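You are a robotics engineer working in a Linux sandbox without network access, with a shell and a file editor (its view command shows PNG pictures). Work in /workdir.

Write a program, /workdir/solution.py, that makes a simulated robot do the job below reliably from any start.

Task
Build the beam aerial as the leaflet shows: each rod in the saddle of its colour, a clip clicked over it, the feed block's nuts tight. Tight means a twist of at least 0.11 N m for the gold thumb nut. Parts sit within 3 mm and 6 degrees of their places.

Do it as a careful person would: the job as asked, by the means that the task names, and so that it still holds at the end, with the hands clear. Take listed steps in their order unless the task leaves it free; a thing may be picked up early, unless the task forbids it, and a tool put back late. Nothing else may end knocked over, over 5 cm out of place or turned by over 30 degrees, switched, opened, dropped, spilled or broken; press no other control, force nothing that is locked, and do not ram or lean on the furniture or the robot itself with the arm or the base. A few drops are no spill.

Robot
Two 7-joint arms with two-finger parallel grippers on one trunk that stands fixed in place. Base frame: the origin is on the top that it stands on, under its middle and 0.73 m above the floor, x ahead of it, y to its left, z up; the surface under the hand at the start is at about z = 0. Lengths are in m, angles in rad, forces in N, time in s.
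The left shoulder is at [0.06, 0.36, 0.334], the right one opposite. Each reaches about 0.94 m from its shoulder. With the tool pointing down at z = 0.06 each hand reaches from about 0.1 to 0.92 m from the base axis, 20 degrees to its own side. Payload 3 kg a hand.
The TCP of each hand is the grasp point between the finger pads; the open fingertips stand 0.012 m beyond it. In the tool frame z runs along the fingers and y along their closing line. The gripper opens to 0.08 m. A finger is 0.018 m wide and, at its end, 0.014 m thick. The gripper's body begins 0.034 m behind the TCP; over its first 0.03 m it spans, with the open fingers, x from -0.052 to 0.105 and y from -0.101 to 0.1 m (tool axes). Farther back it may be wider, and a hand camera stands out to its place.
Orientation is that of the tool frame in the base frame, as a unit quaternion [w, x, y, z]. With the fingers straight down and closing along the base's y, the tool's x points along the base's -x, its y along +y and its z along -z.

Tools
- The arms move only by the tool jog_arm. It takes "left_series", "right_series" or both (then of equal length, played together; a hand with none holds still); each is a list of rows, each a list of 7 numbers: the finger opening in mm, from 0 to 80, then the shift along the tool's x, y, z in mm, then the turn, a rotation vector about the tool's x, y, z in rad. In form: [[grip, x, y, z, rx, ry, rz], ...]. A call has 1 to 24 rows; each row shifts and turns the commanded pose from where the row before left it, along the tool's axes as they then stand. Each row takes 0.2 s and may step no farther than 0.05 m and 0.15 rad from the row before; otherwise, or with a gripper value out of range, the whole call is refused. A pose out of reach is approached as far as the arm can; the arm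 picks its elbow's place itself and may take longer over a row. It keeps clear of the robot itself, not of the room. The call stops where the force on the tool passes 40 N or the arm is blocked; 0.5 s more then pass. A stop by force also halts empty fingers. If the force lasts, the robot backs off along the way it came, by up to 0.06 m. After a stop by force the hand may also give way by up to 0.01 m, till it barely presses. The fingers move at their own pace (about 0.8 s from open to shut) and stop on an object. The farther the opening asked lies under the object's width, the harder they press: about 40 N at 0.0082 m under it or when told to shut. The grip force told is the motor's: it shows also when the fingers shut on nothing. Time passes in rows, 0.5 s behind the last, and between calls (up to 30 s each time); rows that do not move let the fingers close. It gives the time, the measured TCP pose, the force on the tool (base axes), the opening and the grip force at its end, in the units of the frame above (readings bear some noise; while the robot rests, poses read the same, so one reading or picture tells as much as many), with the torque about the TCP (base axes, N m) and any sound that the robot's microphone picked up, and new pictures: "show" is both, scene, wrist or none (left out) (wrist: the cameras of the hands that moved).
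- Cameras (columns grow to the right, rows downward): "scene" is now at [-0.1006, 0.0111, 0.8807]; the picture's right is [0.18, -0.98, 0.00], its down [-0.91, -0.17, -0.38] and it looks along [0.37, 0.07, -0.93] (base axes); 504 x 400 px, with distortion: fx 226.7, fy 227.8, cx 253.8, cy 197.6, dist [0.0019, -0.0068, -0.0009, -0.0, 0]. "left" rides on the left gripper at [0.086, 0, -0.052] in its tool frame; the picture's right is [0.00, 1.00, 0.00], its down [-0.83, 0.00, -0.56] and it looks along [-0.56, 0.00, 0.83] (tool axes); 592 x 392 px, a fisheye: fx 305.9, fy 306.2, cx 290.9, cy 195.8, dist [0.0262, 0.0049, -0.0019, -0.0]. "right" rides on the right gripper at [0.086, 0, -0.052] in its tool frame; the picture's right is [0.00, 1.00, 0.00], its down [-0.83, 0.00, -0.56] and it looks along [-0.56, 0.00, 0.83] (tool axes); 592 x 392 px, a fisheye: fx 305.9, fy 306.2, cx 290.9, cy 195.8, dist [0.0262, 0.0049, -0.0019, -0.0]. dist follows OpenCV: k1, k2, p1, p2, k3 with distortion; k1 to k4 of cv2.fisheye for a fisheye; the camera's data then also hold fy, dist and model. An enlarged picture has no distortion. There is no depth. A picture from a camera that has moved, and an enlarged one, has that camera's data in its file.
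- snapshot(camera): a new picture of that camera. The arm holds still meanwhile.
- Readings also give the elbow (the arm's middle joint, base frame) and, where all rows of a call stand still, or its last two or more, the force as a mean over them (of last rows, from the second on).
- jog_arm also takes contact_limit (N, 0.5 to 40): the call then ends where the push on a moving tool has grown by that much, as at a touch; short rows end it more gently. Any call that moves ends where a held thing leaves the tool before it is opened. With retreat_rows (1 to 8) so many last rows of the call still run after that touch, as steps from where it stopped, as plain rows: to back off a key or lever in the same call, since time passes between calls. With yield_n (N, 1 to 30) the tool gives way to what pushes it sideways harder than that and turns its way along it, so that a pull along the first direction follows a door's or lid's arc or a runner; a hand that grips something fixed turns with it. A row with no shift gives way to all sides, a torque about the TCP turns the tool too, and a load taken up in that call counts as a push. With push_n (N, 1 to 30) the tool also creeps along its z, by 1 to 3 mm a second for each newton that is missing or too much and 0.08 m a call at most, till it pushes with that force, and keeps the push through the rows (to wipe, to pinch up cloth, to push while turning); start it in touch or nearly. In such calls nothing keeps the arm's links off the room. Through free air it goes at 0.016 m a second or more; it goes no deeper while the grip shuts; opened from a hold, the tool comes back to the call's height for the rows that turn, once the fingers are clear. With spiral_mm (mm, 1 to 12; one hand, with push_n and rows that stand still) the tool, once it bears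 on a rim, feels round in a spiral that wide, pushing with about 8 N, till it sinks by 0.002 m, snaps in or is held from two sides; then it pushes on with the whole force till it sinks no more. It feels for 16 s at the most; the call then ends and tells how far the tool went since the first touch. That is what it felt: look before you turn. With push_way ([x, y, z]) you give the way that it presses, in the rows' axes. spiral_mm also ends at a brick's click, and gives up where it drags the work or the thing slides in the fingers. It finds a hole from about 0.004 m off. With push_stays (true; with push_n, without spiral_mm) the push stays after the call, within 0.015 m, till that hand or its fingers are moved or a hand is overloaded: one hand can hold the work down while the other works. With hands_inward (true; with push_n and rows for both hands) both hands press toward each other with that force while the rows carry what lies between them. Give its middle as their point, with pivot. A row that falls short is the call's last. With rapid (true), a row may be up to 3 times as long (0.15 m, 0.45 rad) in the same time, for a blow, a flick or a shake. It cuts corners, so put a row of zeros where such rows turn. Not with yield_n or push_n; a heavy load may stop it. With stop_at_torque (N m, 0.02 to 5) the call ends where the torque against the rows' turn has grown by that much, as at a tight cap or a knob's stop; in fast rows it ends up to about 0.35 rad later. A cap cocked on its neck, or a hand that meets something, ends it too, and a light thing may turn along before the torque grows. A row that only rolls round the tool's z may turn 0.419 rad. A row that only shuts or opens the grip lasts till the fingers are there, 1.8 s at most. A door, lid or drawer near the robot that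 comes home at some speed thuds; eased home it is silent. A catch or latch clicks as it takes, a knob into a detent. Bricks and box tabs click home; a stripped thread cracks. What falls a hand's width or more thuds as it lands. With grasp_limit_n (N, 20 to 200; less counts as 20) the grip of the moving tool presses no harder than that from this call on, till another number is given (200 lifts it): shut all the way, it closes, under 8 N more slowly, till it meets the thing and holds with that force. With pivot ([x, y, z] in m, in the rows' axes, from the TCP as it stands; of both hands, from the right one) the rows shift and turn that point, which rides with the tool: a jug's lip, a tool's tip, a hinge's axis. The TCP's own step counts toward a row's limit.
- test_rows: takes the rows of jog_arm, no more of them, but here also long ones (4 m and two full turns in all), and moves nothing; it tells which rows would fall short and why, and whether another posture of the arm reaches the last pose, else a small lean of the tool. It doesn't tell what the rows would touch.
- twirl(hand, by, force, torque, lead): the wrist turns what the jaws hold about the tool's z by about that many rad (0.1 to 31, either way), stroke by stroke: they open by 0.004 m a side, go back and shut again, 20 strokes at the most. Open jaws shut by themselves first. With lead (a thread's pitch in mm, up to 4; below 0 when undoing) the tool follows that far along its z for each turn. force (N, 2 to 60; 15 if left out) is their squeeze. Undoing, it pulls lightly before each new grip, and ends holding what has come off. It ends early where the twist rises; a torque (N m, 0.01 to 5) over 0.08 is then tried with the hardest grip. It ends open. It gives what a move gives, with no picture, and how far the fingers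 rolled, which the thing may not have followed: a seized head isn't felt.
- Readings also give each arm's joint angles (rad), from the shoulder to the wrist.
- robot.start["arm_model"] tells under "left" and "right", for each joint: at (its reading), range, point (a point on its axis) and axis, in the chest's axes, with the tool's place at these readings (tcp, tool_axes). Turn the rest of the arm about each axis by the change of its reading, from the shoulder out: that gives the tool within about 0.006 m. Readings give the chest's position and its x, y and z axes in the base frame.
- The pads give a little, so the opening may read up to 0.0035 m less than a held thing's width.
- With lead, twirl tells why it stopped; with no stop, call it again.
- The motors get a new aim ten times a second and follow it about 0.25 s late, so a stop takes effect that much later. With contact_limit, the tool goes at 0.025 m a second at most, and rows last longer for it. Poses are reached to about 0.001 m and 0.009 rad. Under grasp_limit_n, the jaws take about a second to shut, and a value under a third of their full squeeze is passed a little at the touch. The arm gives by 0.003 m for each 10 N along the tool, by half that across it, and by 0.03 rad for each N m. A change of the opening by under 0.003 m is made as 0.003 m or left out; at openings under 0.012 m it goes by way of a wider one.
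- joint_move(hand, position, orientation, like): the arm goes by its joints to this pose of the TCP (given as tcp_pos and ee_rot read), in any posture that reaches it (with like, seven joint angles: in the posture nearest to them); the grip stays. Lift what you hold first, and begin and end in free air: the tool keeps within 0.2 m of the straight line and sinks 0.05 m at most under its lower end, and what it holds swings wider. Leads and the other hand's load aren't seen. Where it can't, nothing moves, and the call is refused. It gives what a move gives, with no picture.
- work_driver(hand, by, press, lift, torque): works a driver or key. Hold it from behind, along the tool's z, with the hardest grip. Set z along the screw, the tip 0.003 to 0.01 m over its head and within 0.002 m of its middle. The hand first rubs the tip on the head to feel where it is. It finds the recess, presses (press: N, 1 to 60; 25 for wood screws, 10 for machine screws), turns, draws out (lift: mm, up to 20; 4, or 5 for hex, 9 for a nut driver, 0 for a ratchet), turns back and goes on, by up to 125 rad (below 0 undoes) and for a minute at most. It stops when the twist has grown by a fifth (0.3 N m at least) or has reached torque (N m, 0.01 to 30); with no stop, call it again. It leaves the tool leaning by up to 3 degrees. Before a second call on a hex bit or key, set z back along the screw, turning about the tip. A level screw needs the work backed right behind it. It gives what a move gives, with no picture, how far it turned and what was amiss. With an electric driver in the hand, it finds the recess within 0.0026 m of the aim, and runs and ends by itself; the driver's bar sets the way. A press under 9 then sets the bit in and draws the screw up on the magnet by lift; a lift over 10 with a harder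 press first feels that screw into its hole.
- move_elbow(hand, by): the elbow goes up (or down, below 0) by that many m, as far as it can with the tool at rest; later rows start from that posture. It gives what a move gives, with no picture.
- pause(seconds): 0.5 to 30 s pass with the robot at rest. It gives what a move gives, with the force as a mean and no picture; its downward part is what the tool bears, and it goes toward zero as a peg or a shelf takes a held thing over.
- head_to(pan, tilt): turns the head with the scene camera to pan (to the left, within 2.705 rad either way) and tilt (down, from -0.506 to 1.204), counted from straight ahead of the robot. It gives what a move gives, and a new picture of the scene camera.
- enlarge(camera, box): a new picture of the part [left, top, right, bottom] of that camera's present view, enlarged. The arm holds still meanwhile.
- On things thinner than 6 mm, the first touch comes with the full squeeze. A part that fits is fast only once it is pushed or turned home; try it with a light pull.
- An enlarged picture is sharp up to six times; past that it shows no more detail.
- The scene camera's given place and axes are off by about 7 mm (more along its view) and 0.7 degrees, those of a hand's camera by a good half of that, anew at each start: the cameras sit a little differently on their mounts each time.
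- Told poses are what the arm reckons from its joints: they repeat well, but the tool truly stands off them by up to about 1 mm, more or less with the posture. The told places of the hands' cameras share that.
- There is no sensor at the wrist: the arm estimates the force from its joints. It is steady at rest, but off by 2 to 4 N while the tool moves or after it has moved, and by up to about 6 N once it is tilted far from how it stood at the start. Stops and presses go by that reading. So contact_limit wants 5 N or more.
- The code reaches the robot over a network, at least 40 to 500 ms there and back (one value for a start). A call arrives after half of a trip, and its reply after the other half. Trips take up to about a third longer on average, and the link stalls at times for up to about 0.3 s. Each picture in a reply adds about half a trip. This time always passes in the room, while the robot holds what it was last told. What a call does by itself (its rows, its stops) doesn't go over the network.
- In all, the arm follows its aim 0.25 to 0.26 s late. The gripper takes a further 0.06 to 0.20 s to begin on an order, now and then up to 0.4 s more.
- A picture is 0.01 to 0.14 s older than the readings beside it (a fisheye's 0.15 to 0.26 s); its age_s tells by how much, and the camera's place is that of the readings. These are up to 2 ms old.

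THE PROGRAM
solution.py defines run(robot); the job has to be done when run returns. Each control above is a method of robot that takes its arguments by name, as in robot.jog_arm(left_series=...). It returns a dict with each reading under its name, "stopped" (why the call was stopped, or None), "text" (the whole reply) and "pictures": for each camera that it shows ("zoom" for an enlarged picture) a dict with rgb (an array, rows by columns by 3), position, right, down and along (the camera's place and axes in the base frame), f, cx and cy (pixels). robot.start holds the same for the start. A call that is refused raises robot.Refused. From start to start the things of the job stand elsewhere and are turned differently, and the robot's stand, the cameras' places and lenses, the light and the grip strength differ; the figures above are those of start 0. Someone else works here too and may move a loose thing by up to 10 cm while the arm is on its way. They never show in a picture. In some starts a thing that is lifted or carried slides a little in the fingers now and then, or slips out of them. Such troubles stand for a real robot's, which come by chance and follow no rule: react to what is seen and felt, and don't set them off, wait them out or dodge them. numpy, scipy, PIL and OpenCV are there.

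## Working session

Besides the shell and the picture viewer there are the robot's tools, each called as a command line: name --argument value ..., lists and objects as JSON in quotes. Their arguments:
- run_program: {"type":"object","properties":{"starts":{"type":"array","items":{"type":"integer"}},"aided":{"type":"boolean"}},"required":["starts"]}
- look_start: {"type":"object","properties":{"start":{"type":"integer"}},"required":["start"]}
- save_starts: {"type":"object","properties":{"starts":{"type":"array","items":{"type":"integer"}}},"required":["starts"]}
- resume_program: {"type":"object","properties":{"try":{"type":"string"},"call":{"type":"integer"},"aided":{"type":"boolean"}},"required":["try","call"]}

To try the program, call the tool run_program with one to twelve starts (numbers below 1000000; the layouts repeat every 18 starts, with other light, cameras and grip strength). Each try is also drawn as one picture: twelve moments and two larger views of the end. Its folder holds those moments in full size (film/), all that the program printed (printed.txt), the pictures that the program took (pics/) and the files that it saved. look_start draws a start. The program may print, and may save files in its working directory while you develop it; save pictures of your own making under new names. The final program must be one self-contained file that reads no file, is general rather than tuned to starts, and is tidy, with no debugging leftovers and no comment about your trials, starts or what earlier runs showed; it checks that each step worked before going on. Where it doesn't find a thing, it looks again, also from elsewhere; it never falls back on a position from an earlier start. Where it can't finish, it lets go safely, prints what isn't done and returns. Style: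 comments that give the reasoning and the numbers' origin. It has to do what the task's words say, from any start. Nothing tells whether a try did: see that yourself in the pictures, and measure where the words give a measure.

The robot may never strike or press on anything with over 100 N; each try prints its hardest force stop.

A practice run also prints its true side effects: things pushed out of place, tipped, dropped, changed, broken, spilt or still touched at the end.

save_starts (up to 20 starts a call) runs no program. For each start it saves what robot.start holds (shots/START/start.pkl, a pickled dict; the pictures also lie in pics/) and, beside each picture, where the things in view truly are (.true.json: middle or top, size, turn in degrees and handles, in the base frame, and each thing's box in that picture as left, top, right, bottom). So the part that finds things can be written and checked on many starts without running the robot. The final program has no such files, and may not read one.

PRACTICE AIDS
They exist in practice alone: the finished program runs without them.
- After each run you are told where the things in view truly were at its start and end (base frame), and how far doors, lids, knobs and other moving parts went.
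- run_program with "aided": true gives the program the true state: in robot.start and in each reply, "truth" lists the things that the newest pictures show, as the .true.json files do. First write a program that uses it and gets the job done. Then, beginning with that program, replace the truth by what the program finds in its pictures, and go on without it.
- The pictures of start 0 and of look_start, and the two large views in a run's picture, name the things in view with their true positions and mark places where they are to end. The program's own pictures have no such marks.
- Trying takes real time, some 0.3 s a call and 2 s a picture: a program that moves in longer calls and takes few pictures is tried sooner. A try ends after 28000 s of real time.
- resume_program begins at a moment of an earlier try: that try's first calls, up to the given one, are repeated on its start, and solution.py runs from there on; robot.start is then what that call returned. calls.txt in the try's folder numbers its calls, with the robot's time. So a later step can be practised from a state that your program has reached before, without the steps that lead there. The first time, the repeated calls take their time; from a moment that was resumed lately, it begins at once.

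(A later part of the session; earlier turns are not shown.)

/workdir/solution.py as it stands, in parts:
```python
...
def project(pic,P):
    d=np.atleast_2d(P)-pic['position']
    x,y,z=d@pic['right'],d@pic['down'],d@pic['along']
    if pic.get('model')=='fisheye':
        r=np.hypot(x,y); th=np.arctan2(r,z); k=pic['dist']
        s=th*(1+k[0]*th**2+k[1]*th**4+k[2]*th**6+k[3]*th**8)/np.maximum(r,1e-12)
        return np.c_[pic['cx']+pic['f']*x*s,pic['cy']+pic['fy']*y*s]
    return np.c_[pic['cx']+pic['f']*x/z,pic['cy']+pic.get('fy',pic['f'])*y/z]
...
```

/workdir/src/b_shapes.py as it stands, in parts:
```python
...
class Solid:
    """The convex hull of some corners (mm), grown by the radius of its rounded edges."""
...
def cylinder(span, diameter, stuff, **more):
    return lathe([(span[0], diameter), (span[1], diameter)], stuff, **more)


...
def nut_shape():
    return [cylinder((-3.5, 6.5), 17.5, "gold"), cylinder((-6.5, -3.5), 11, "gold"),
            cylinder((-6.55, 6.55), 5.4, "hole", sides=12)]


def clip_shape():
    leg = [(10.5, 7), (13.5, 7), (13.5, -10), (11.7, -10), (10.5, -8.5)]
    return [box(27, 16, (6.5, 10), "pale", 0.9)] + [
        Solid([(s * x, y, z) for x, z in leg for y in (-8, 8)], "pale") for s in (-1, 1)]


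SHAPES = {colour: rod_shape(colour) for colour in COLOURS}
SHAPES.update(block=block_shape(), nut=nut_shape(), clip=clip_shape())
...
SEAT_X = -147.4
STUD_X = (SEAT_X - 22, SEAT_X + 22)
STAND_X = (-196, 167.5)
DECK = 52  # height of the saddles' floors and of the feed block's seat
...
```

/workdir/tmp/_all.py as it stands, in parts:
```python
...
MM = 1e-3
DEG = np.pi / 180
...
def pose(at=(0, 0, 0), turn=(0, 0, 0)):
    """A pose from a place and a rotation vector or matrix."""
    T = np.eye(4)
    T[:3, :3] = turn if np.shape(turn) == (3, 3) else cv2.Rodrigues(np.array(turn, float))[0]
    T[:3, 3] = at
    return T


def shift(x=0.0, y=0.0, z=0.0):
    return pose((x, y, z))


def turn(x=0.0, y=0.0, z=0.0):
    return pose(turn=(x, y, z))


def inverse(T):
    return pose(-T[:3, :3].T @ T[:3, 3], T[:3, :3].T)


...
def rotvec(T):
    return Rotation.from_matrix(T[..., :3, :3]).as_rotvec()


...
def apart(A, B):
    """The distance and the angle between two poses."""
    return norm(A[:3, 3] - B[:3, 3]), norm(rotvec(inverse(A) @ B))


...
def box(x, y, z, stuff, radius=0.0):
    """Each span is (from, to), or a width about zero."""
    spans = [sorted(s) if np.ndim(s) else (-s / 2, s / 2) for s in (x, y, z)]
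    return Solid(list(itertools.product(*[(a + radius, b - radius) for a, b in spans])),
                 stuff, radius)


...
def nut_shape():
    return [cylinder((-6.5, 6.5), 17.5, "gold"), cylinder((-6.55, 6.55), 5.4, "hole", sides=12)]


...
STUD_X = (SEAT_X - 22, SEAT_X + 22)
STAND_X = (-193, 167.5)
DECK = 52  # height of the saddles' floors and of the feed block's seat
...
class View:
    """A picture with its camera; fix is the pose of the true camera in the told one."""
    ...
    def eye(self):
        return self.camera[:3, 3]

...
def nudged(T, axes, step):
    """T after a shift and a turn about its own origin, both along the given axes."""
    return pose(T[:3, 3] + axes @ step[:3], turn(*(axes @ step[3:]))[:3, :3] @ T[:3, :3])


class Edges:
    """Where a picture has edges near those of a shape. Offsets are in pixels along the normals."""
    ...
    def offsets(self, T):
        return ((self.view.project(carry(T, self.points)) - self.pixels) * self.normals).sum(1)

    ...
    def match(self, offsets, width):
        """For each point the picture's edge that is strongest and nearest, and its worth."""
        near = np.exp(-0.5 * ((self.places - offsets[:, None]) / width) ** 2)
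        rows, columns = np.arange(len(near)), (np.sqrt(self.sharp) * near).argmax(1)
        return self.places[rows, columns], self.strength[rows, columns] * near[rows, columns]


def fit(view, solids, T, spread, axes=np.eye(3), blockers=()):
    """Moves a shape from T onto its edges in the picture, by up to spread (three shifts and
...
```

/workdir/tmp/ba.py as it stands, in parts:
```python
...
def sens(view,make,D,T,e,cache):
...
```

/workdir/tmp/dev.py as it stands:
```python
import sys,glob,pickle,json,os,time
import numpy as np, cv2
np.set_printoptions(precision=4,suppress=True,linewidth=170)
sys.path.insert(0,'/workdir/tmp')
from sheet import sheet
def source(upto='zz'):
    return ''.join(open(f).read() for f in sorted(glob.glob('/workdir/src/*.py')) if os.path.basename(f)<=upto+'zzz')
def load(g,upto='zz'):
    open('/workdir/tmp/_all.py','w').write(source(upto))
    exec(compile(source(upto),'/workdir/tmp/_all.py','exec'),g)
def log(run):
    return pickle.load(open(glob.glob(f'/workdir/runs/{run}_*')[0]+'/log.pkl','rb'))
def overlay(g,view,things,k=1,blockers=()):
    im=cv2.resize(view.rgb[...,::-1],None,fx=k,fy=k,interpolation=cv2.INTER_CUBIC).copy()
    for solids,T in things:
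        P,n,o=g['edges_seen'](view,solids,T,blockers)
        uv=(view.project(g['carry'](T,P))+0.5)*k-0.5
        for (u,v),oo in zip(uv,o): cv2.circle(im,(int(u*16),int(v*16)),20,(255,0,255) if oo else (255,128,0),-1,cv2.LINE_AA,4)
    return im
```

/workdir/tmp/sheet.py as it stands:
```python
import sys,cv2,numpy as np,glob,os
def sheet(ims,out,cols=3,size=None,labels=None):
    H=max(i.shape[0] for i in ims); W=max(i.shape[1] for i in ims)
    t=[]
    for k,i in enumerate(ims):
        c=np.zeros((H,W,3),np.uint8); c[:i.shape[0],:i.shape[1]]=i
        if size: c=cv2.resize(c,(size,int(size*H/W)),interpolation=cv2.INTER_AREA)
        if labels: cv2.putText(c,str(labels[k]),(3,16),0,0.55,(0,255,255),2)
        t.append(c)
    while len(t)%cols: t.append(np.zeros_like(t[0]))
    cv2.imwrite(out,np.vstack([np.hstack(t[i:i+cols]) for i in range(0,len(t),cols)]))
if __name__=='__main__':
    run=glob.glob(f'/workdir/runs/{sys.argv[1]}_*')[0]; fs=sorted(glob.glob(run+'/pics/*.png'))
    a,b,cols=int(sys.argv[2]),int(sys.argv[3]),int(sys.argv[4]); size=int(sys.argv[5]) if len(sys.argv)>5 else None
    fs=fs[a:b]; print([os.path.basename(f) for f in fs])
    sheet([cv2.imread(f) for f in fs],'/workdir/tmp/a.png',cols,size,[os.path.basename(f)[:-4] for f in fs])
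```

```bash
cd /workdir; cat tmp/ba.py; python3 - <<'E'
import re
s=open('src/b_shapes.py').read()
s=s.replace("STAND_X = (-193, 167.5)","STAND_X = (-196, 167.5)")
s=s.replace('''    return [cylinder((-6.5, 6.5), 17.5, "gold"), cylinder((-6.55, 6.55), 5.4, "hole", sides=12)]''','''    return [cylinder((-3.5, 6.5), 17.5, "gold"), cylinder((-6.5, -3.5), 11, "gold"),
            cylinder((-6.55, 6.55), 5.4, "hole", sides=12)]''')
open('src/b_shapes.py','w').write(s)
E
cat > tmp/t2.py <<'E'
from dev import *; load(globals())
out=pickle.load(open('tmp/cal1.pkl','rb'))
L=log('006'); fix=out['right'][0]
P={'clip':pose((0.266,-0.014,0.008),(0,0,16*DEG))@turn(x=-np.pi/2),'nut':shift(0.246,0.064,0.0065)}
ims=[]
for k,(n,r) in enumerate(L):
    if n in P:
        v=View(r['pictures']['zoom'],fix); T,q=fit(v,SHAPES[n],P[n],[3*MM,3*MM,0,0,0,3*DEG]); print(k,n,T[:3,3],rotvec(T@inverse(P[n]))/DEG,q)
        ims.append(overlay(globals(),v,[(SHAPES[n],T)]))
sheet(ims[:8],'tmp/a.png',4,480)
E
PYTHONPATH=tmp python3 tmp/t2.py
```

```text
from dev import *; load(globals())
from scipy.spatial import cKDTree
import scipy.sparse as sp
D=dict(red=-222,orange=-65,green=65,blue=130,purple=195,seat=-147,deck=54,wall=58,low=36,sw=15.5,sd=14,r=1.5,tw=10,tt=50,tb=30,
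       wi=8.2,wo=10.05,ei=12.2,eo=14,po=14.8,pi=9.8,pv=13.1,seatl=34,seatw=14,stud=22,studtop=77,studd=5,e0=-246,e1=219)
def boom(D):
    globals().update({'_'+k:v for k,v in D.items()})
    so=[box((_e0,_e1),2*_tw,(_tb,_tt),'pale',0.8),box((_seat-_seatl,_seat+_seatl),2*_seatw,(_low,_deck),'black',1.5)]
    so+=[lathe([(_deck,_studd),(_studtop-3,_studd),(_studtop,1.4)],'gold',at=(_seat+s*_stud,0,0),sides=12) for s in(-1,1)]
    for c in COLOURS:
        x=D.get(c,0)
        so+=[box((x-_sw,x+_sw),2*_sd,(_low,_deck),c,1.5)]
        for s in(-1,1):
            so+=[box((x+s*_wi,x+s*_wo),2*_eo,(_deck,_wall),c),box((x-7.4,x+7.4),(s*_ei,s*_eo),(_deck,_wall),c)]
            so+=[box((x+s*_wo,x+s*_po),(t*_pi,t*_pv),(_deck,_wall),c) for t in(-1,1)]
    return so
def sens(view,make,D,T,e,cache):
    out=[]
    for k in D:
        if k not in cache: cache[k]=make({**D,k:D[k]+0.01})
        P,n,o=edges_seen(view,cache[k],T)
        d,i=cKDTree(np.c_[P/MM,n*0.3]).query(np.c_[e.points/MM,e.normals*0.3])
        off=((view.project(carry(T,P[i]))-view.project(carry(T,e.points)))*e.normals).sum(1)/0.01
        out.append(np.where(d<0.03,off,0))
    return np.array(out).T
if __name__=='__main__':
    data=[(r['hand'],r['pictures']['zoom']) for n,r in log('006') if n=='boom']+[('right',r['pictures']['zoom']) for n,r in log('004')[:12]]
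    D.update(pickle.load(open('tmp/cal0.pkl','rb'))[2])
    D.update(red=-227.7,e0=-254,e1=228,seatl=35,seatw=15,studd=4.9)
    X={h:np.zeros(6) for h in HANDS}; B={h:pose((0.3808,0.008,0),(0,0,-np.pi/2)) for h in HANDS}; S=np.zeros((len(data),6))
    P6=lambda x:pose(x[:3],x[3:])
    for it in range(6):
        so=boom(D); cache={}; A=[];b=[]; nD=len(D); n=24+nD+6*len(data)
        for j,(h,pic) in enumerate(data):
            v=View(pic,P6(X[h])@P6(S[j]))
            T,q=fit(v,so,B[h],np.array([4*MM,4*MM,3*MM,.5*DEG,.5*DEG,.7*DEG])*(1 if it==0 else 0.4))
            e=Edges(v,so,T,np.eye(3),np.array([6e-4]*3+[1e-4]*3),(),most=1500); pl,w=e.match(np.zeros(len(e.points)),(4 if it<2 else 2)*e.fine)
            r=pl-e.offsets(B[h]); J=np.zeros((len(r),n)); o=12*HANDS.index(h)
            for k in range(6):
                d=np.zeros(6); d[k]=1e-5
                J[:,o+k]=J[:,24+nD+6*j+k]=(e.offsets(v.camera@inverse(v.camera@P6(d))@B[h])-e.offsets(B[h]))/1e-5
                J[:,o+6+k]=(e.offsets(nudged(B[h],np.eye(3),d))-e.offsets(B[h]))/1e-5
            J[:,24:24+nD]=sens(v,boom,D,T,e,cache)
            W=np.sqrt(w*100/len(w))/e.fine; A.append(J*W[:,None]); b.append(r*W)
        sig=np.concatenate([[3*MM]*3+[.4*DEG]*3+[.01,.01,1e-6,1e-4,1e-4,.05]]*2+[[3]*nD]+[[.25*MM]*3+[.03*DEG]*3]*len(data))
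        sig[20]=1e-3
        cur=np.concatenate([X['left'],np.zeros(6),X['right'],np.zeros(6),np.zeros(nD),S.ravel()])
        sig[8],sig[20]=1e-3,1e-6
        A.append(np.diag(1/sig)); b.append(-cur/sig)
        A=np.vstack(A)*sig; x=np.linalg.lstsq(A,np.concatenate(b),rcond=None)[0]*sig
        for i,h in enumerate(HANDS): X[h]=X[h]+x[12*i:12*i+6]; B[h]=nudged(B[h],np.eye(3),x[12*i+6:12*i+12])
        D={k:D[k]+x[24+i] for i,k in enumerate(D)}; S+=x[24+nD:].reshape(-1,6)
        print({k:round(float(v),2) for k,v in D.items()},flush=True)
    for h in HANDS: print(h,X[h][:3]/MM,X[h][3:]/DEG,B[h][:3,3],rotvec(B[h])/DEG)
    print('slack rms',np.sqrt((S**2).mean(0))/np.array([MM]*3+[DEG]*3))
    pickle.dump(({h:P6(X[h]) for h in HANDS},B,D),open('tmp/cal0.pkl','wb'))
    for j,(h,pic) in list(enumerate(data))[16:24]: print(j,h,pic['position'],pic['along'],(View(pic).told[:3,:3]@S[j,:3])/MM)
    so=boom(D)
    sheet([overlay(globals(),View(data[j][1],P6(X[data[j][0]])@P6(S[j])),[(so,B[data[j][0]])],1.4) for j in (12,13,18,23)],'tmp/a.png',2)Traceback (most recent call last):
  File "/workdir/tmp/t2.py", line 1, in <module>
    from dev import *; load(globals())
    ^^^^^^^^^^^^^^^^^
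  File "/workdir/tmp/dev.py", line 2, in <module>
    import numpy as np, cv2
ModuleNotFoundError: No module named 'cv2'
```

View /workdir/tmp/a.png

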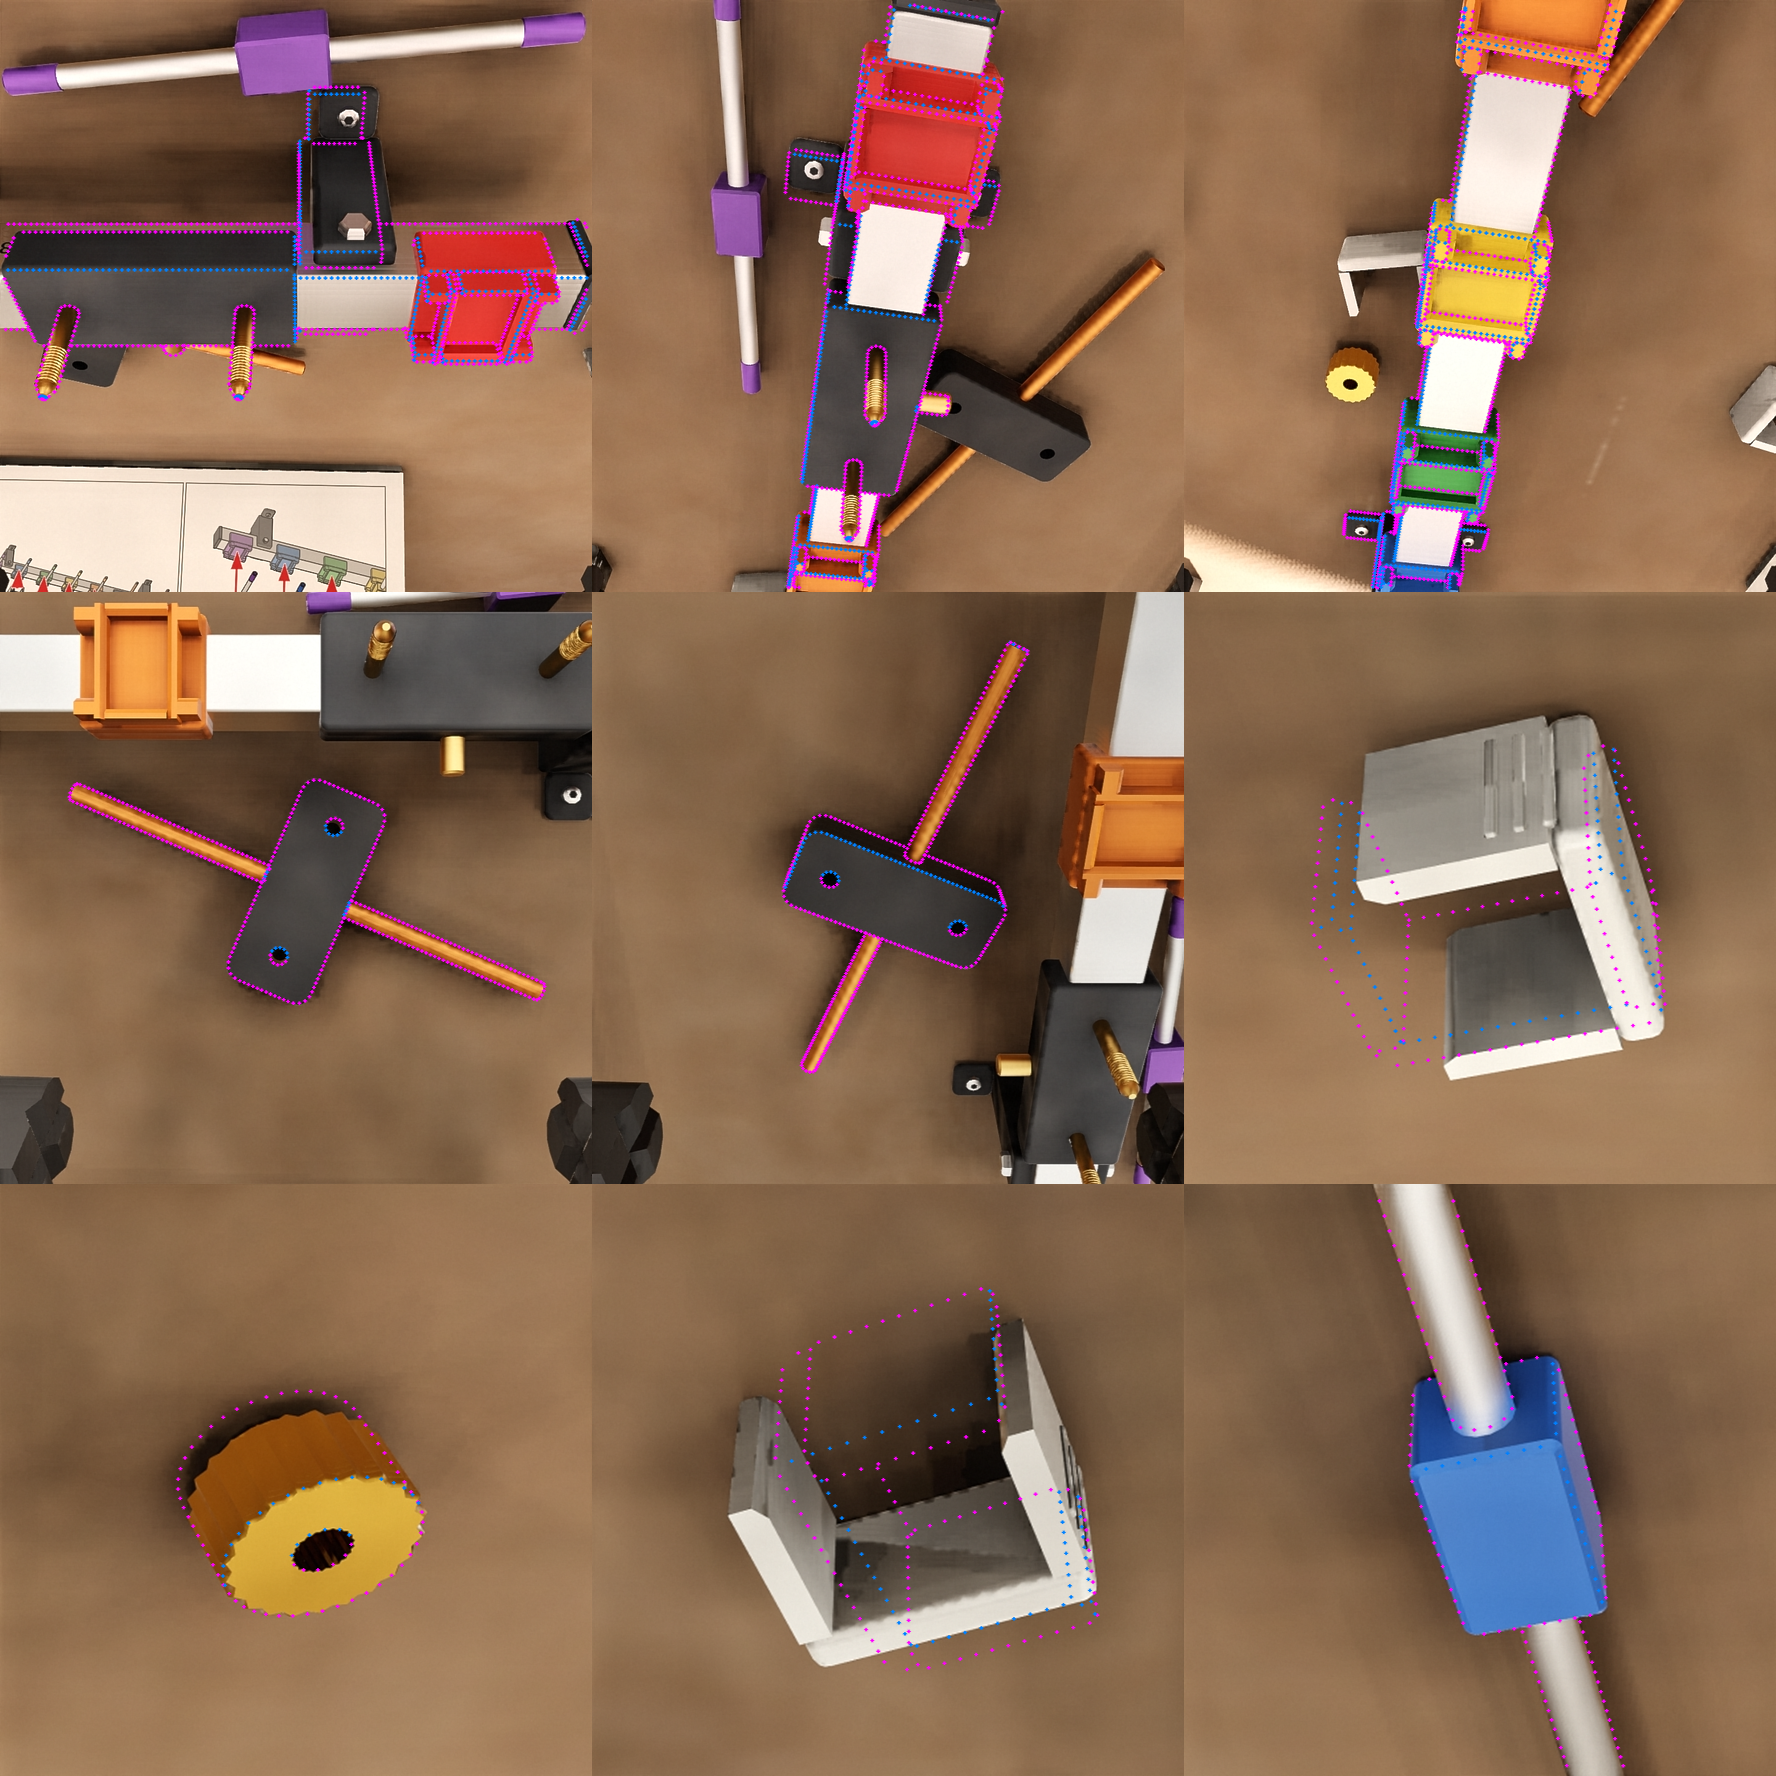

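```bash
cd /workdir; python3 tmp/t2.py
```

```text
18 clip [ 0.2665 -0.0149  0.008 ] [ 0.     -0.     -0.3274] 0.730854114210279
19 nut [0.2465 0.0638 0.0065] [ 0.      0.     -0.1031] 0.6970583815484703
20 clip [ 0.2664 -0.0147  0.008 ] [ 0.     -0.     -0.4981] 0.7190506259560988
21 nut [0.2465 0.0638 0.0065] [0.     0.     0.1123] 0.7528629035525369
22 clip [ 0.266  -0.0147  0.008 ] [-0.      0.     -0.3341] 0.801497079495062
23 nut [0.2462 0.0639 0.0065] [0.     0.     0.2216] 0.7189790727239241
24 clip [ 0.2662 -0.0147  0.008 ] [ 0.      0.     -0.4273] 0.7148320719093058
25 nut [0.2463 0.0637 0.0065] [ 0.      0.     -0.1432] 0.6550078862383654
```

View /workdir/tmp/a.png

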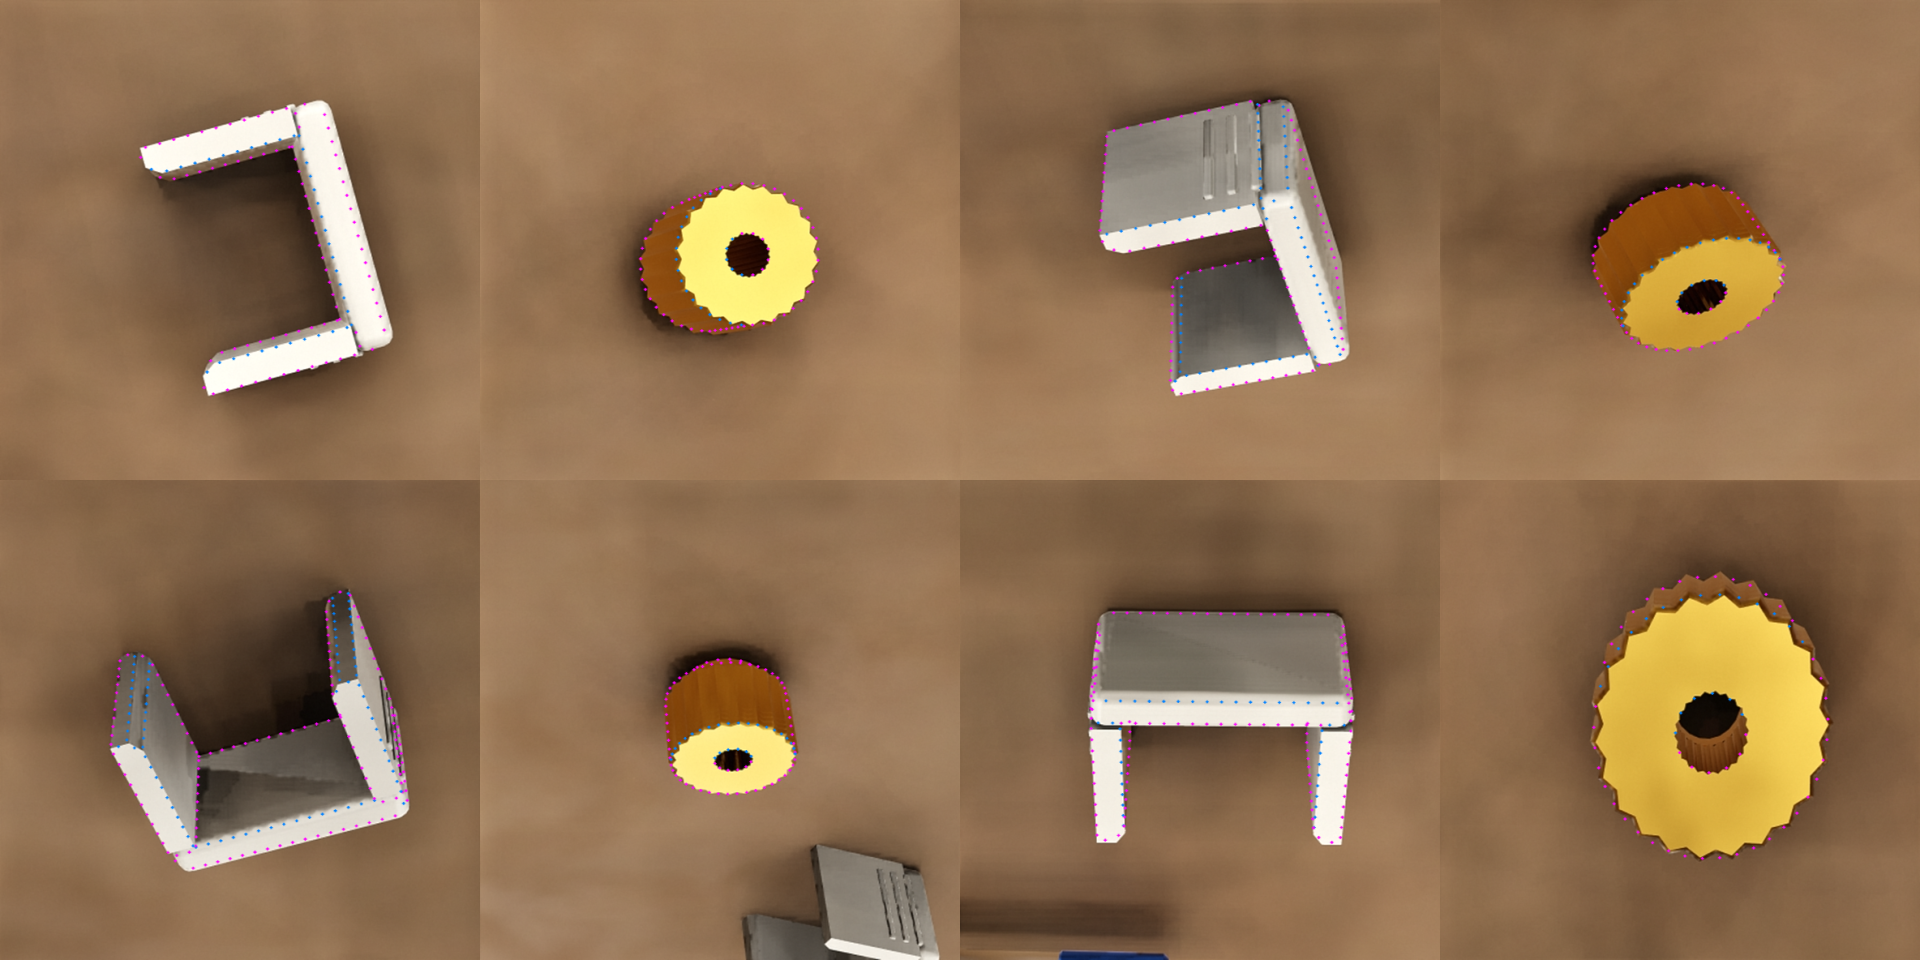

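```bash
cd /workdir; cat > tmp/t3.py <<'E'
from dev import *; load(globals())
import ba
from ba import sens
fix=pickle.load(open('tmp/cal1.pkl','rb'))['right'][0]
V=[View(r['pictures']['zoom'],fix) for n,r in log('006') if n=='clip']
D=dict(w=13.5,ww=13.5,d=8,wb=7,wt=10.8,li=10.5,ch=1.2)
def clip(D):
    leg=[(D['li'],D['wb']),(D['w'],D['wb']),(D['w'],-10),(D['li']+D['ch'],-10),(D['li'],-10+D['ch'])]
    return [box(2*D['ww'],2*D['d'],(D['wb'],D['wt']),'pale',0.9)]+[Solid([(s*x,y,z) for x,z in leg for y in(-D['d'],D['d'])],'pale') for s in(-1,1)]
Ts=[pose((0.2664,-0.0147,0.008),(0,0,15.6*DEG))@turn(x=-np.pi/2)]*4
for it in range(6):
    so=clip(D); cache={}; A=[];b=[]
    for j,v in enumerate(V):
        e=Edges(v,so,Ts[j],np.eye(3),np.array([6e-4]*3+[1e-4]*3),(),most=1500); pl,w=e.match(np.zeros(len(e.points)),(4 if it<2 else 2)*e.fine)
        J=np.zeros((len(pl),len(D)+24)); J[:,:len(D)]=sens(v,clip,D,Ts[j],e,cache)
        for k in range(6):
            d=np.zeros(6); d[k]=1e-5; J[:,len(D)+6*j+k]=e.offsets(nudged(Ts[j],np.eye(3),d))/1e-5
        W=np.sqrt(w*100/len(w))/e.fine; A.append(J*W[:,None]); b.append(pl*W)
    sig=np.r_[[2]*len(D),[1e-3,1e-3,1e-5,1e-4,1e-4,.02]*4]
    A.append(np.diag(1/sig)); b.append(0*sig)
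    x=np.linalg.lstsq(np.vstack(A)*sig,np.concatenate(b),rcond=None)[0]*sig
    D={k:D[k]+x[i] for i,k in enumerate(D)}; Ts=[nudged(T,np.eye(3),x[len(D)+6*j:][:6]) for j,T in enumerate(Ts)]
    print({k:round(float(v),2) for k,v in D.items()})
print([T[:3,3] for T in Ts])
sheet([overlay(globals(),v,[(clip(D),T)]) for v,T in zip(V,Ts)],'tmp/a.png',4,400)
E
python3 tmp/t3.py
```

```text
{'w': 13.64, 'ww': 13.5, 'd': 7.84, 'wb': 6.52, 'wt': 10.73, 'li': 10.42, 'ch': 0.9}
{'w': 13.71, 'ww': 13.52, 'd': 7.82, 'wb': 6.4, 'wt': 10.75, 'li': 10.41, 'ch': 0.9}
{'w': 13.69, 'ww': 13.53, 'd': 7.84, 'wb': 6.39, 'wt': 10.76, 'li': 10.41, 'ch': 0.99}
{'w': 13.67, 'ww': 13.54, 'd': 7.86, 'wb': 6.39, 'wt': 10.75, 'li': 10.4, 'ch': 1.04}
{'w': 13.67, 'ww': 13.54, 'd': 7.87, 'wb': 6.39, 'wt': 10.75, 'li': 10.4, 'ch': 1.06}
{'w': 13.67, 'ww': 13.55, 'd': 7.87, 'wb': 6.39, 'wt': 10.74, 'li': 10.4, 'ch': 1.06}
[array([ 0.2665, -0.0148,  0.008 ]), array([ 0.2665, -0.0146,  0.008 ]), array([ 0.266 , -0.0148,  0.008 ]), array([ 0.2663, -0.015 ,  0.008 ])]
```

View /workdir/tmp/a.png

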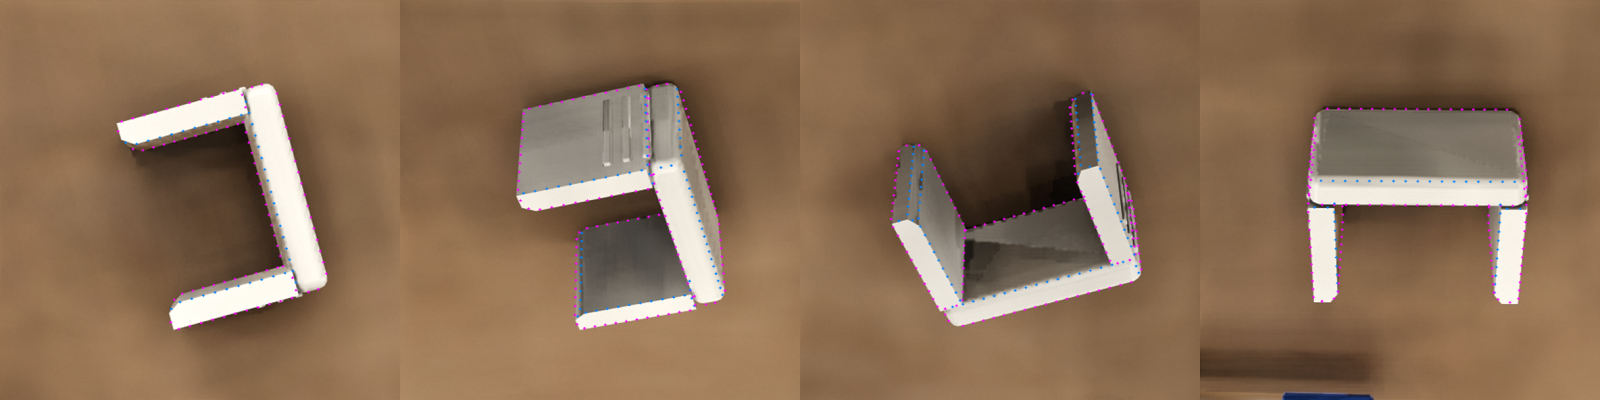

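```bash
cd /workdir; python3 - <<'E'
s=open('src/b_shapes.py').read()
a=s.index('def clip_shape'); b=s.index('SHAPES = {')
s=s[:a]+'''def clip_shape():
    leg = [(10.45, 6.1), (13.6, 6.1), (13.6, -10.3), (11.5, -10.3), (10.45, -9.3)]
    return [box(27.1, 15.9, (6.1, 10.35), "pale", 0.9)] + [
        Solid([(s * x, y, z) for x, z in leg for y in (-7.95, 7.95)], "pale") for s in (-1, 1)]


'''+s[b:]
open('src/b_shapes.py','w').write(s)
E
cat > tmp/proto.py <<'E'

import pickle
LOG=[]
DOWN=np.diag([-1.,1,-1,1])
def down(at,yaw=0.,pitch=0.): return pose(at,(0,0,yaw))@DOWN@turn(y=pitch)
class Arm:
    def __init__(s,robot,hand):
        s.robot,s.hand=robot,hand; s.note(robot.start); s.aim=s.tcp; s.opening=min(80,round(s.width/MM))
        s.mount=None
    def note(s,r):
        h=s.hand; w,x,y,z=r[h+'_ee_rot']
        s.tcp=pose(r[h+'_tcp_pos'],Rotation.from_quat([x,y,z,w]).as_matrix()); s.width=r[h+'_gripper_width']; s.force=np.array(r[h+'_force']); s.reply=r; s.joints=np.array(r[h+'_joint angles'])
        return r
    def say(s,tag=''):
        r=s.reply; h=s.hand
        extra=[l for l in r['text'].split('\n') if not l.startswith(('left_','right_','t:','chest','head','left j','right j'))]
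        print(tag,h,'t',r['t'],(s.tcp[:3,3]/MM).round(1),'err',((s.tcp-s.aim)[:3,3]/MM).round(1),(rotvec(s.tcp@inverse(s.aim))/DEG).round(1),'F',r[h+'_force'],'M',r[h+'_moment'],'w',s.width,r[h+'_gripper_force'],extra)
    def go(s,*poses,step=0.04,astep=0.13,opening=None,still=0,tag='',**kw):
        if opening is not None: s.opening=opening
        rows=[];A=s.aim
        for B in poses:
            d,a=apart(A,B); n=max(1,int(np.ceil(max(d/step,a/astep)))); rv=rotvec(inverse(A)@B)/n; dp=(B-A)[:3,3]/n
            for i in range(n):
                rows.append([float(s.opening),*map(float,A[:3,:3].T@dp/MM),*map(float,rv)]); A=pose(A[:3,3]+dp,(A@turn(*rv))[:3,:3])
        rows+=[[float(s.opening),0,0,0,0,0,0]]*still
        s.aim=A
        for i in range(0,len(rows),24):
            r=s.note(s.robot.jog_arm(**{s.hand+'_series':rows[i:i+24]},**kw))
            if r['stopped']: break
        s.say(tag); LOG.append(('go',dict(r,hand=s.hand,aim=s.aim,tag=tag)))
        d,a=apart(s.aim,s.tcp)
        if r['stopped'] or 'push_n' in kw: s.aim=s.tcp
        elif tag=='free' : s.aim=nudged(s.aim,np.eye(3),(1 if d>0.003 else 0.4)*np.r_[(s.tcp-s.aim)[:3,3],rotvec(s.tcp@inverse(s.aim))])
        return r
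    def grip(s,opening,**kw): return s.go(opening=opening,still=1,tag='grip',**kw)
    def zoom(s,P,half,name=''):
        pic=dict(s.robot.start['pictures'][s.hand]); C=s.tcp@pose((0.086,0,-0.052),np.array([[0,1,0],[-0.8268,0,-0.5625],[-0.5625,0,0.8268]]).T)
        pic.update(position=C[:3,3],right=C[:3,0],down=C[:3,1],along=C[:3,2])
        u,v=View(pic).project(np.array(P)); u=np.clip(u,half,592-half); v=np.clip(v,half,392-half)
        r=s.note(s.robot.enlarge(camera=s.hand,box=[int(u-half),int(v-half),int(u+half),int(v+half)])); LOG.append((name,dict(r,hand=s.hand,tcp=s.tcp)))
        return View(r['pictures']['zoom'],FIX[s.hand])
def save(): pickle.dump(LOG,open('log.pkl','wb'))
E
python3 - <<'E'
import pickle,numpy as np
c=pickle.load(open('/workdir/tmp/cal1.pkl','rb'))
open('/workdir/tmp/proto.py','a').write('FIX={'+','.join(f'{h!r}:np.array({c[h][0].round(7).tolist()})' for h in c)+'}\nBOOM={'+','.join(f'{h!r}:np.array({c[h][1].round(7).tolist()})' for h in c)+'}\n')
print(c)
E
cat > tmp/e1.py <<'E'
def run(robot):
    try: main(robot)
    finally: save()
def main(robot):
    L,R=Arm(robot,'left'),Arm(robot,'right')
    R.go(down((0.53,0.03,0.42)),down((0.35,-0.4,0.35)),tag='free')
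    a=L; B=BOOM['left']
    # pull the block out from beside the boom, by its width
    P=pose((0.4362,0.1168,0.007),(0,0,-23*DEG))
    G=P@down((0.022,0,0.008),np.pi*0)
    a.go(down((0.42,0.3,0.2)),shift(z=0.09)@G,opening=44,tag='free')
    a.zoom(P[:3,3],120,'block')
    a.go(G,step=0.01,contact_limit=8); a.grip(0)
    a.go(shift(z=0.003)@G,shift(0.03,0.0,0.003)@G,step=0.01,contact_limit=10)
    a.go(shift(0.05,0.0,0.003)@G@turn(z=-23*DEG),step=0.01,astep=0.05,contact_limit=10)
    a.go(shift(z=0.09)@a.aim,tag='free')
    H=inverse(G)@P
    goal=B@shift(SEAT_X*MM,0,0.059)
    a.go(shift(z=0.04)@goal@turn(z=np.pi)@inverse(H),tag='free')
    goal=goal@turn(z=np.pi)
    v=a.zoom(goal[:3,3]+[0,0,0.03],130,'held')
    T,q=fit(v,SHAPES['block'],a.tcp@H,[3*MM,1.5*MM,3*MM,1*DEG,3*DEG,1*DEG],a.tcp[:3,:3]); H2=inverse(a.tcp)@T
    print('held',q,(H2-H)[:3,3]/MM,rotvec(H2@inverse(H))/DEG)
    T=goal@inverse(H2)
    a.go(shift(z=0.029)@T,step=0.005); a.zoom(goal[:3,3]+[0,0,0.02],130,'held')
    a.go(shift(z=-0.002)@T,step=0.003,contact_limit=8); print('left to go',(a.tcp-T)[:3,3]/MM)
    a.grip(44); a.go(shift(z=0.07)@a.tcp,tag='free'); a.zoom(goal[:3,3],100,'placed')
    # nut
    P=shift(0.2463,0.0638,0.0065)
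    G=down((0.2463,0.0638,0.0155),0)
    a.go(shift(z=0.1)@G,opening=34,tag='free'); v=a.zoom(P[:3,3],50,'nut'); P,q=fit(v,SHAPES['nut'],P,[3*MM,3*MM,0,0,0,0]); print(P[:3,3],q)
    G=P@down((0,0,0.009))
    a.go(G,step=0.01,contact_limit=8); H=inverse(a.tcp)@P; H[1,3]=0; a.grip(0)
    goal=B@shift(STUD_X[1]*MM,0,0.066+0.0065)@turn(z=np.pi/2)
    a.go(shift(z=0.1)@G,shift(z=0.025)@goal@inverse(H),tag='free')
    v=a.zoom(goal[:3,3]+[0,0,0.02],60,'held')
    T,q=fit(v,SHAPES['nut'],a.tcp@H,[2*MM,1*MM,1*MM,0,0,0],a.tcp[:3,:3]); H2=inverse(a.tcp)@T
    print('held',q,(H2-H)[:3,3]/MM)
    T=goal@inverse(H2)
    a.go(shift(z=0.014)@T,step=0.005)
    a.go(T,step=0.002,contact_limit=6); print('left to go',(a.tcp-T)[:3,3]/MM)
    a.zoom(goal[:3,3]+[0,0,0.005],60,'on')
    for k in range(4):
        r=a.note(robot.twirl(hand='left',by=6.3,force=15,torque=0.16,lead=1.0)); a.aim=a.tcp; a.opening=round(a.width/MM); a.say('twirl'); LOG.append(('twirl',r))
        v=a.zoom(goal[:3,3]+[0,0,0.005],60,'twirled')
        print('nut',(fit(v,SHAPES['nut'],goal@shift(z=0.004),[0.5*MM,0.5*MM,6*MM,0,0,0])[0]-goal)[:3,3]/MM,'tool',(a.tcp-T)[:3,3]/MM)
    print(r['text'])
    a.go(shift(z=0.07)@a.tcp,tag='free'); a.zoom(goal[:3,3],100,'placed')
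E
cat src/*.py tmp/proto.py tmp/e1.py > solution.py
```

```text
{'left': (array([[ 9.99997367e-01, -3.93932853e-04,  2.26055530e-03,
        -1.23548980e-05],
       [ 3.91287972e-04,  9.99999239e-01,  1.17033678e-03,
        -5.56782807e-03],
       [-2.26101461e-03, -1.16944917e-03,  9.99996760e-01,
         8.63629282e-03],
       [ 0.00000000e+00,  0.00000000e+00,  0.00000000e+00,
         1.00000000e+00]]), array([[ 4.70069236e-04,  9.99999889e-01, -3.69568638e-05,
         3.79564465e-01],
       [-9.99999864e-01,  4.70077639e-04,  2.27696644e-04,
         6.59801538e-03],
       [ 2.27713991e-04,  3.68498256e-05,  9.99999973e-01,
        -8.19433992e-04],
       [ 0.00000000e+00,  0.00000000e+00,  0.00000000e+00,
         1.00000000e+00]])), 'right': (array([[ 9.99997021e-01,  1.04083812e-03, -2.20772245e-03,
        -1.76410300e-03],
       [-1.05398929e-03,  9.99981659e-01, -5.96411817e-03,
         7.78569340e-04],
       [ 2.20147427e-03,  5.96642733e-03,  9.99979777e-01,
        -4.65213856e-04],
       [ 0.00000000e+00,  0.00000000e+00,  0.00000000e+00,
         1.00000000e+00]]), array([[ 3.07713975e-04,  9.99999953e-01,  1.58586557e-05,
         3.80648027e-01],
       [-9.99999824e-01,  3.07705894e-04,  5.07072891e-04,
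         7.10419550e-03],
       [ 5.07067987e-04, -1.60146864e-05,  9.99999871e-01,
         2.66399800e-04],
       [ 0.00000000e+00,  0.00000000e+00,  0.00000000e+00,
         1.00000000e+00]]))}
```

run_program --starts '[0]'

```text
start 0: the program crashed; ended at 8 s after 3 calls; force stops 0; side effects: none; picture: runs/007_start0/film.png
truly, at the start (base frame, m): red aerial rod middle [0.312, 0.351, 0.007], turned 81.0 degrees; orange aerial rod middle [0.364, -0.305, 0.007], turned -81.0 degrees; yellow aerial rod middle [0.112, -0.225, 0.007], turned 120.0 degrees; green aerial rod middle [0.412, 0.516, 0.007], turned -46.0 degrees; blue aerial rod middle [0.201, -0.074, 0.007], turned 104.0 degrees; purple aerial rod middle [0.336, 0.187, 0.007], turned -174.0 degrees; black feed block middle [0.436, 0.117, 0.007], turned -23.0 degrees; white saddle clip middle [0.452, 0.314, 0.008], turned -174.0 degrees; white saddle clip middle [0.355, -0.019, 0.008], turned -165.0 degrees; white saddle clip middle [0.227, 0.127, 0.008], turned -116.0 degrees; white saddle clip middle [0.504, -0.056, 0.008], turned -102.0 degrees; white saddle clip middle [0.267, -0.224, 0.008], turned -121.0 degrees; white saddle clip middle [0.266, -0.014, 0.008], turned -164.0 degrees; gold thumb nut middle [0.347, -0.065, 0.007], turned 148.0 degrees; gold thumb nut middle [0.246, 0.064, 0.007], turned 4.0 degrees; aerial leaflet middle [0.648, 0.03, 0.133], turned -92.0 degrees
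truly, at the end (base frame, m): red aerial rod middle [0.312, 0.351, 0.007], turned 81.0 degrees; orange aerial rod middle [0.364, -0.305, 0.007], turned -81.0 degrees; yellow aerial rod middle [0.112, -0.225, 0.007], turned 120.0 degrees; green aerial rod middle [0.412, 0.516, 0.007], turned -46.0 degrees; blue aerial rod middle [0.201, -0.074, 0.007], turned 104.0 degrees; purple aerial rod middle [0.336, 0.187, 0.007], turned -174.0 degrees; black feed block middle [0.436, 0.117, 0.007], turned -23.0 degrees; white saddle clip middle [0.452, 0.314, 0.008], turned -174.0 degrees; white saddle clip middle [0.355, -0.019, 0.008], turned -165.0 degrees; white saddle clip middle [0.227, 0.127, 0.008], turned -116.0 degrees; white saddle clip middle [0.504, -0.056, 0.008], turned -102.0 degrees; white saddle clip middle [0.267, -0.224, 0.008], turned -121.0 degrees; white saddle clip middle [0.266, -0.014, 0.008], turned -164.0 degrees; gold thumb nut middle [0.347, -0.065, 0.007], turned 148.0 degrees; gold thumb nut middle [0.246, 0.064, 0.007], turned 4.0 degrees; aerial leaflet middle [0.648, 0.03, 0.133], turned -92.0 degrees
free right t 3.6 [ 350.  -399.   350.3] err [0.  1.  0.3] [ 0.2 -0.   0.1] F [1.0, 1.4, -0.4] M [-0.13, 0.16, 0.13] w 0.0801 0.1 []
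free left t 7.2 [456.3 108.1 105.4] err [-0.2 -0.1  0.4] [ 0.1 -0.1  0. ] F [-0.6, 0.0, 0.5] M [0.1, 0.1, -0.24] w 0.044 0.1 []
Traceback (most recent call last):
  File "solution.py", line 461, in run
    try: main(robot)
         ~~~~^^^^^^^
  File "solution.py", line 471, in main
    a.zoom(P[:3,3],120,'block')
    ~~~~~~^^^^^^^^^^^^^^^^^^^^^
  File "solution.py", line 455, in zoom
    r=s.note(s.robot.enlarge(camera=s.hand,box=[int(u-half),int(v-half),int(u+half),int(v+half)])); LOG.append((name,dict(r,hand=s.hand,tcp=s.tcp)))
  File "solution.py", line 426, in note
    h=s.hand; w,x,y,z=r[h+'_ee_rot']
                      ~^^^^^^^^^^^^^
KeyError: 'left_ee_rot'
```

```bash
cd /workdir; sed -i "s/r=s.note(s.robot.enlarge(camera=s.hand,box=\[int(u-half),int(v-half),int(u+half),int(v+half)\]));/r=s.robot.enlarge(camera=s.hand,box=[int(u-half),int(v-half),int(u+half),int(v+half)]);/" tmp/proto.py; cat src/*.py tmp/proto.py tmp/e1.py > solution.py
```

```text
(no output)
```

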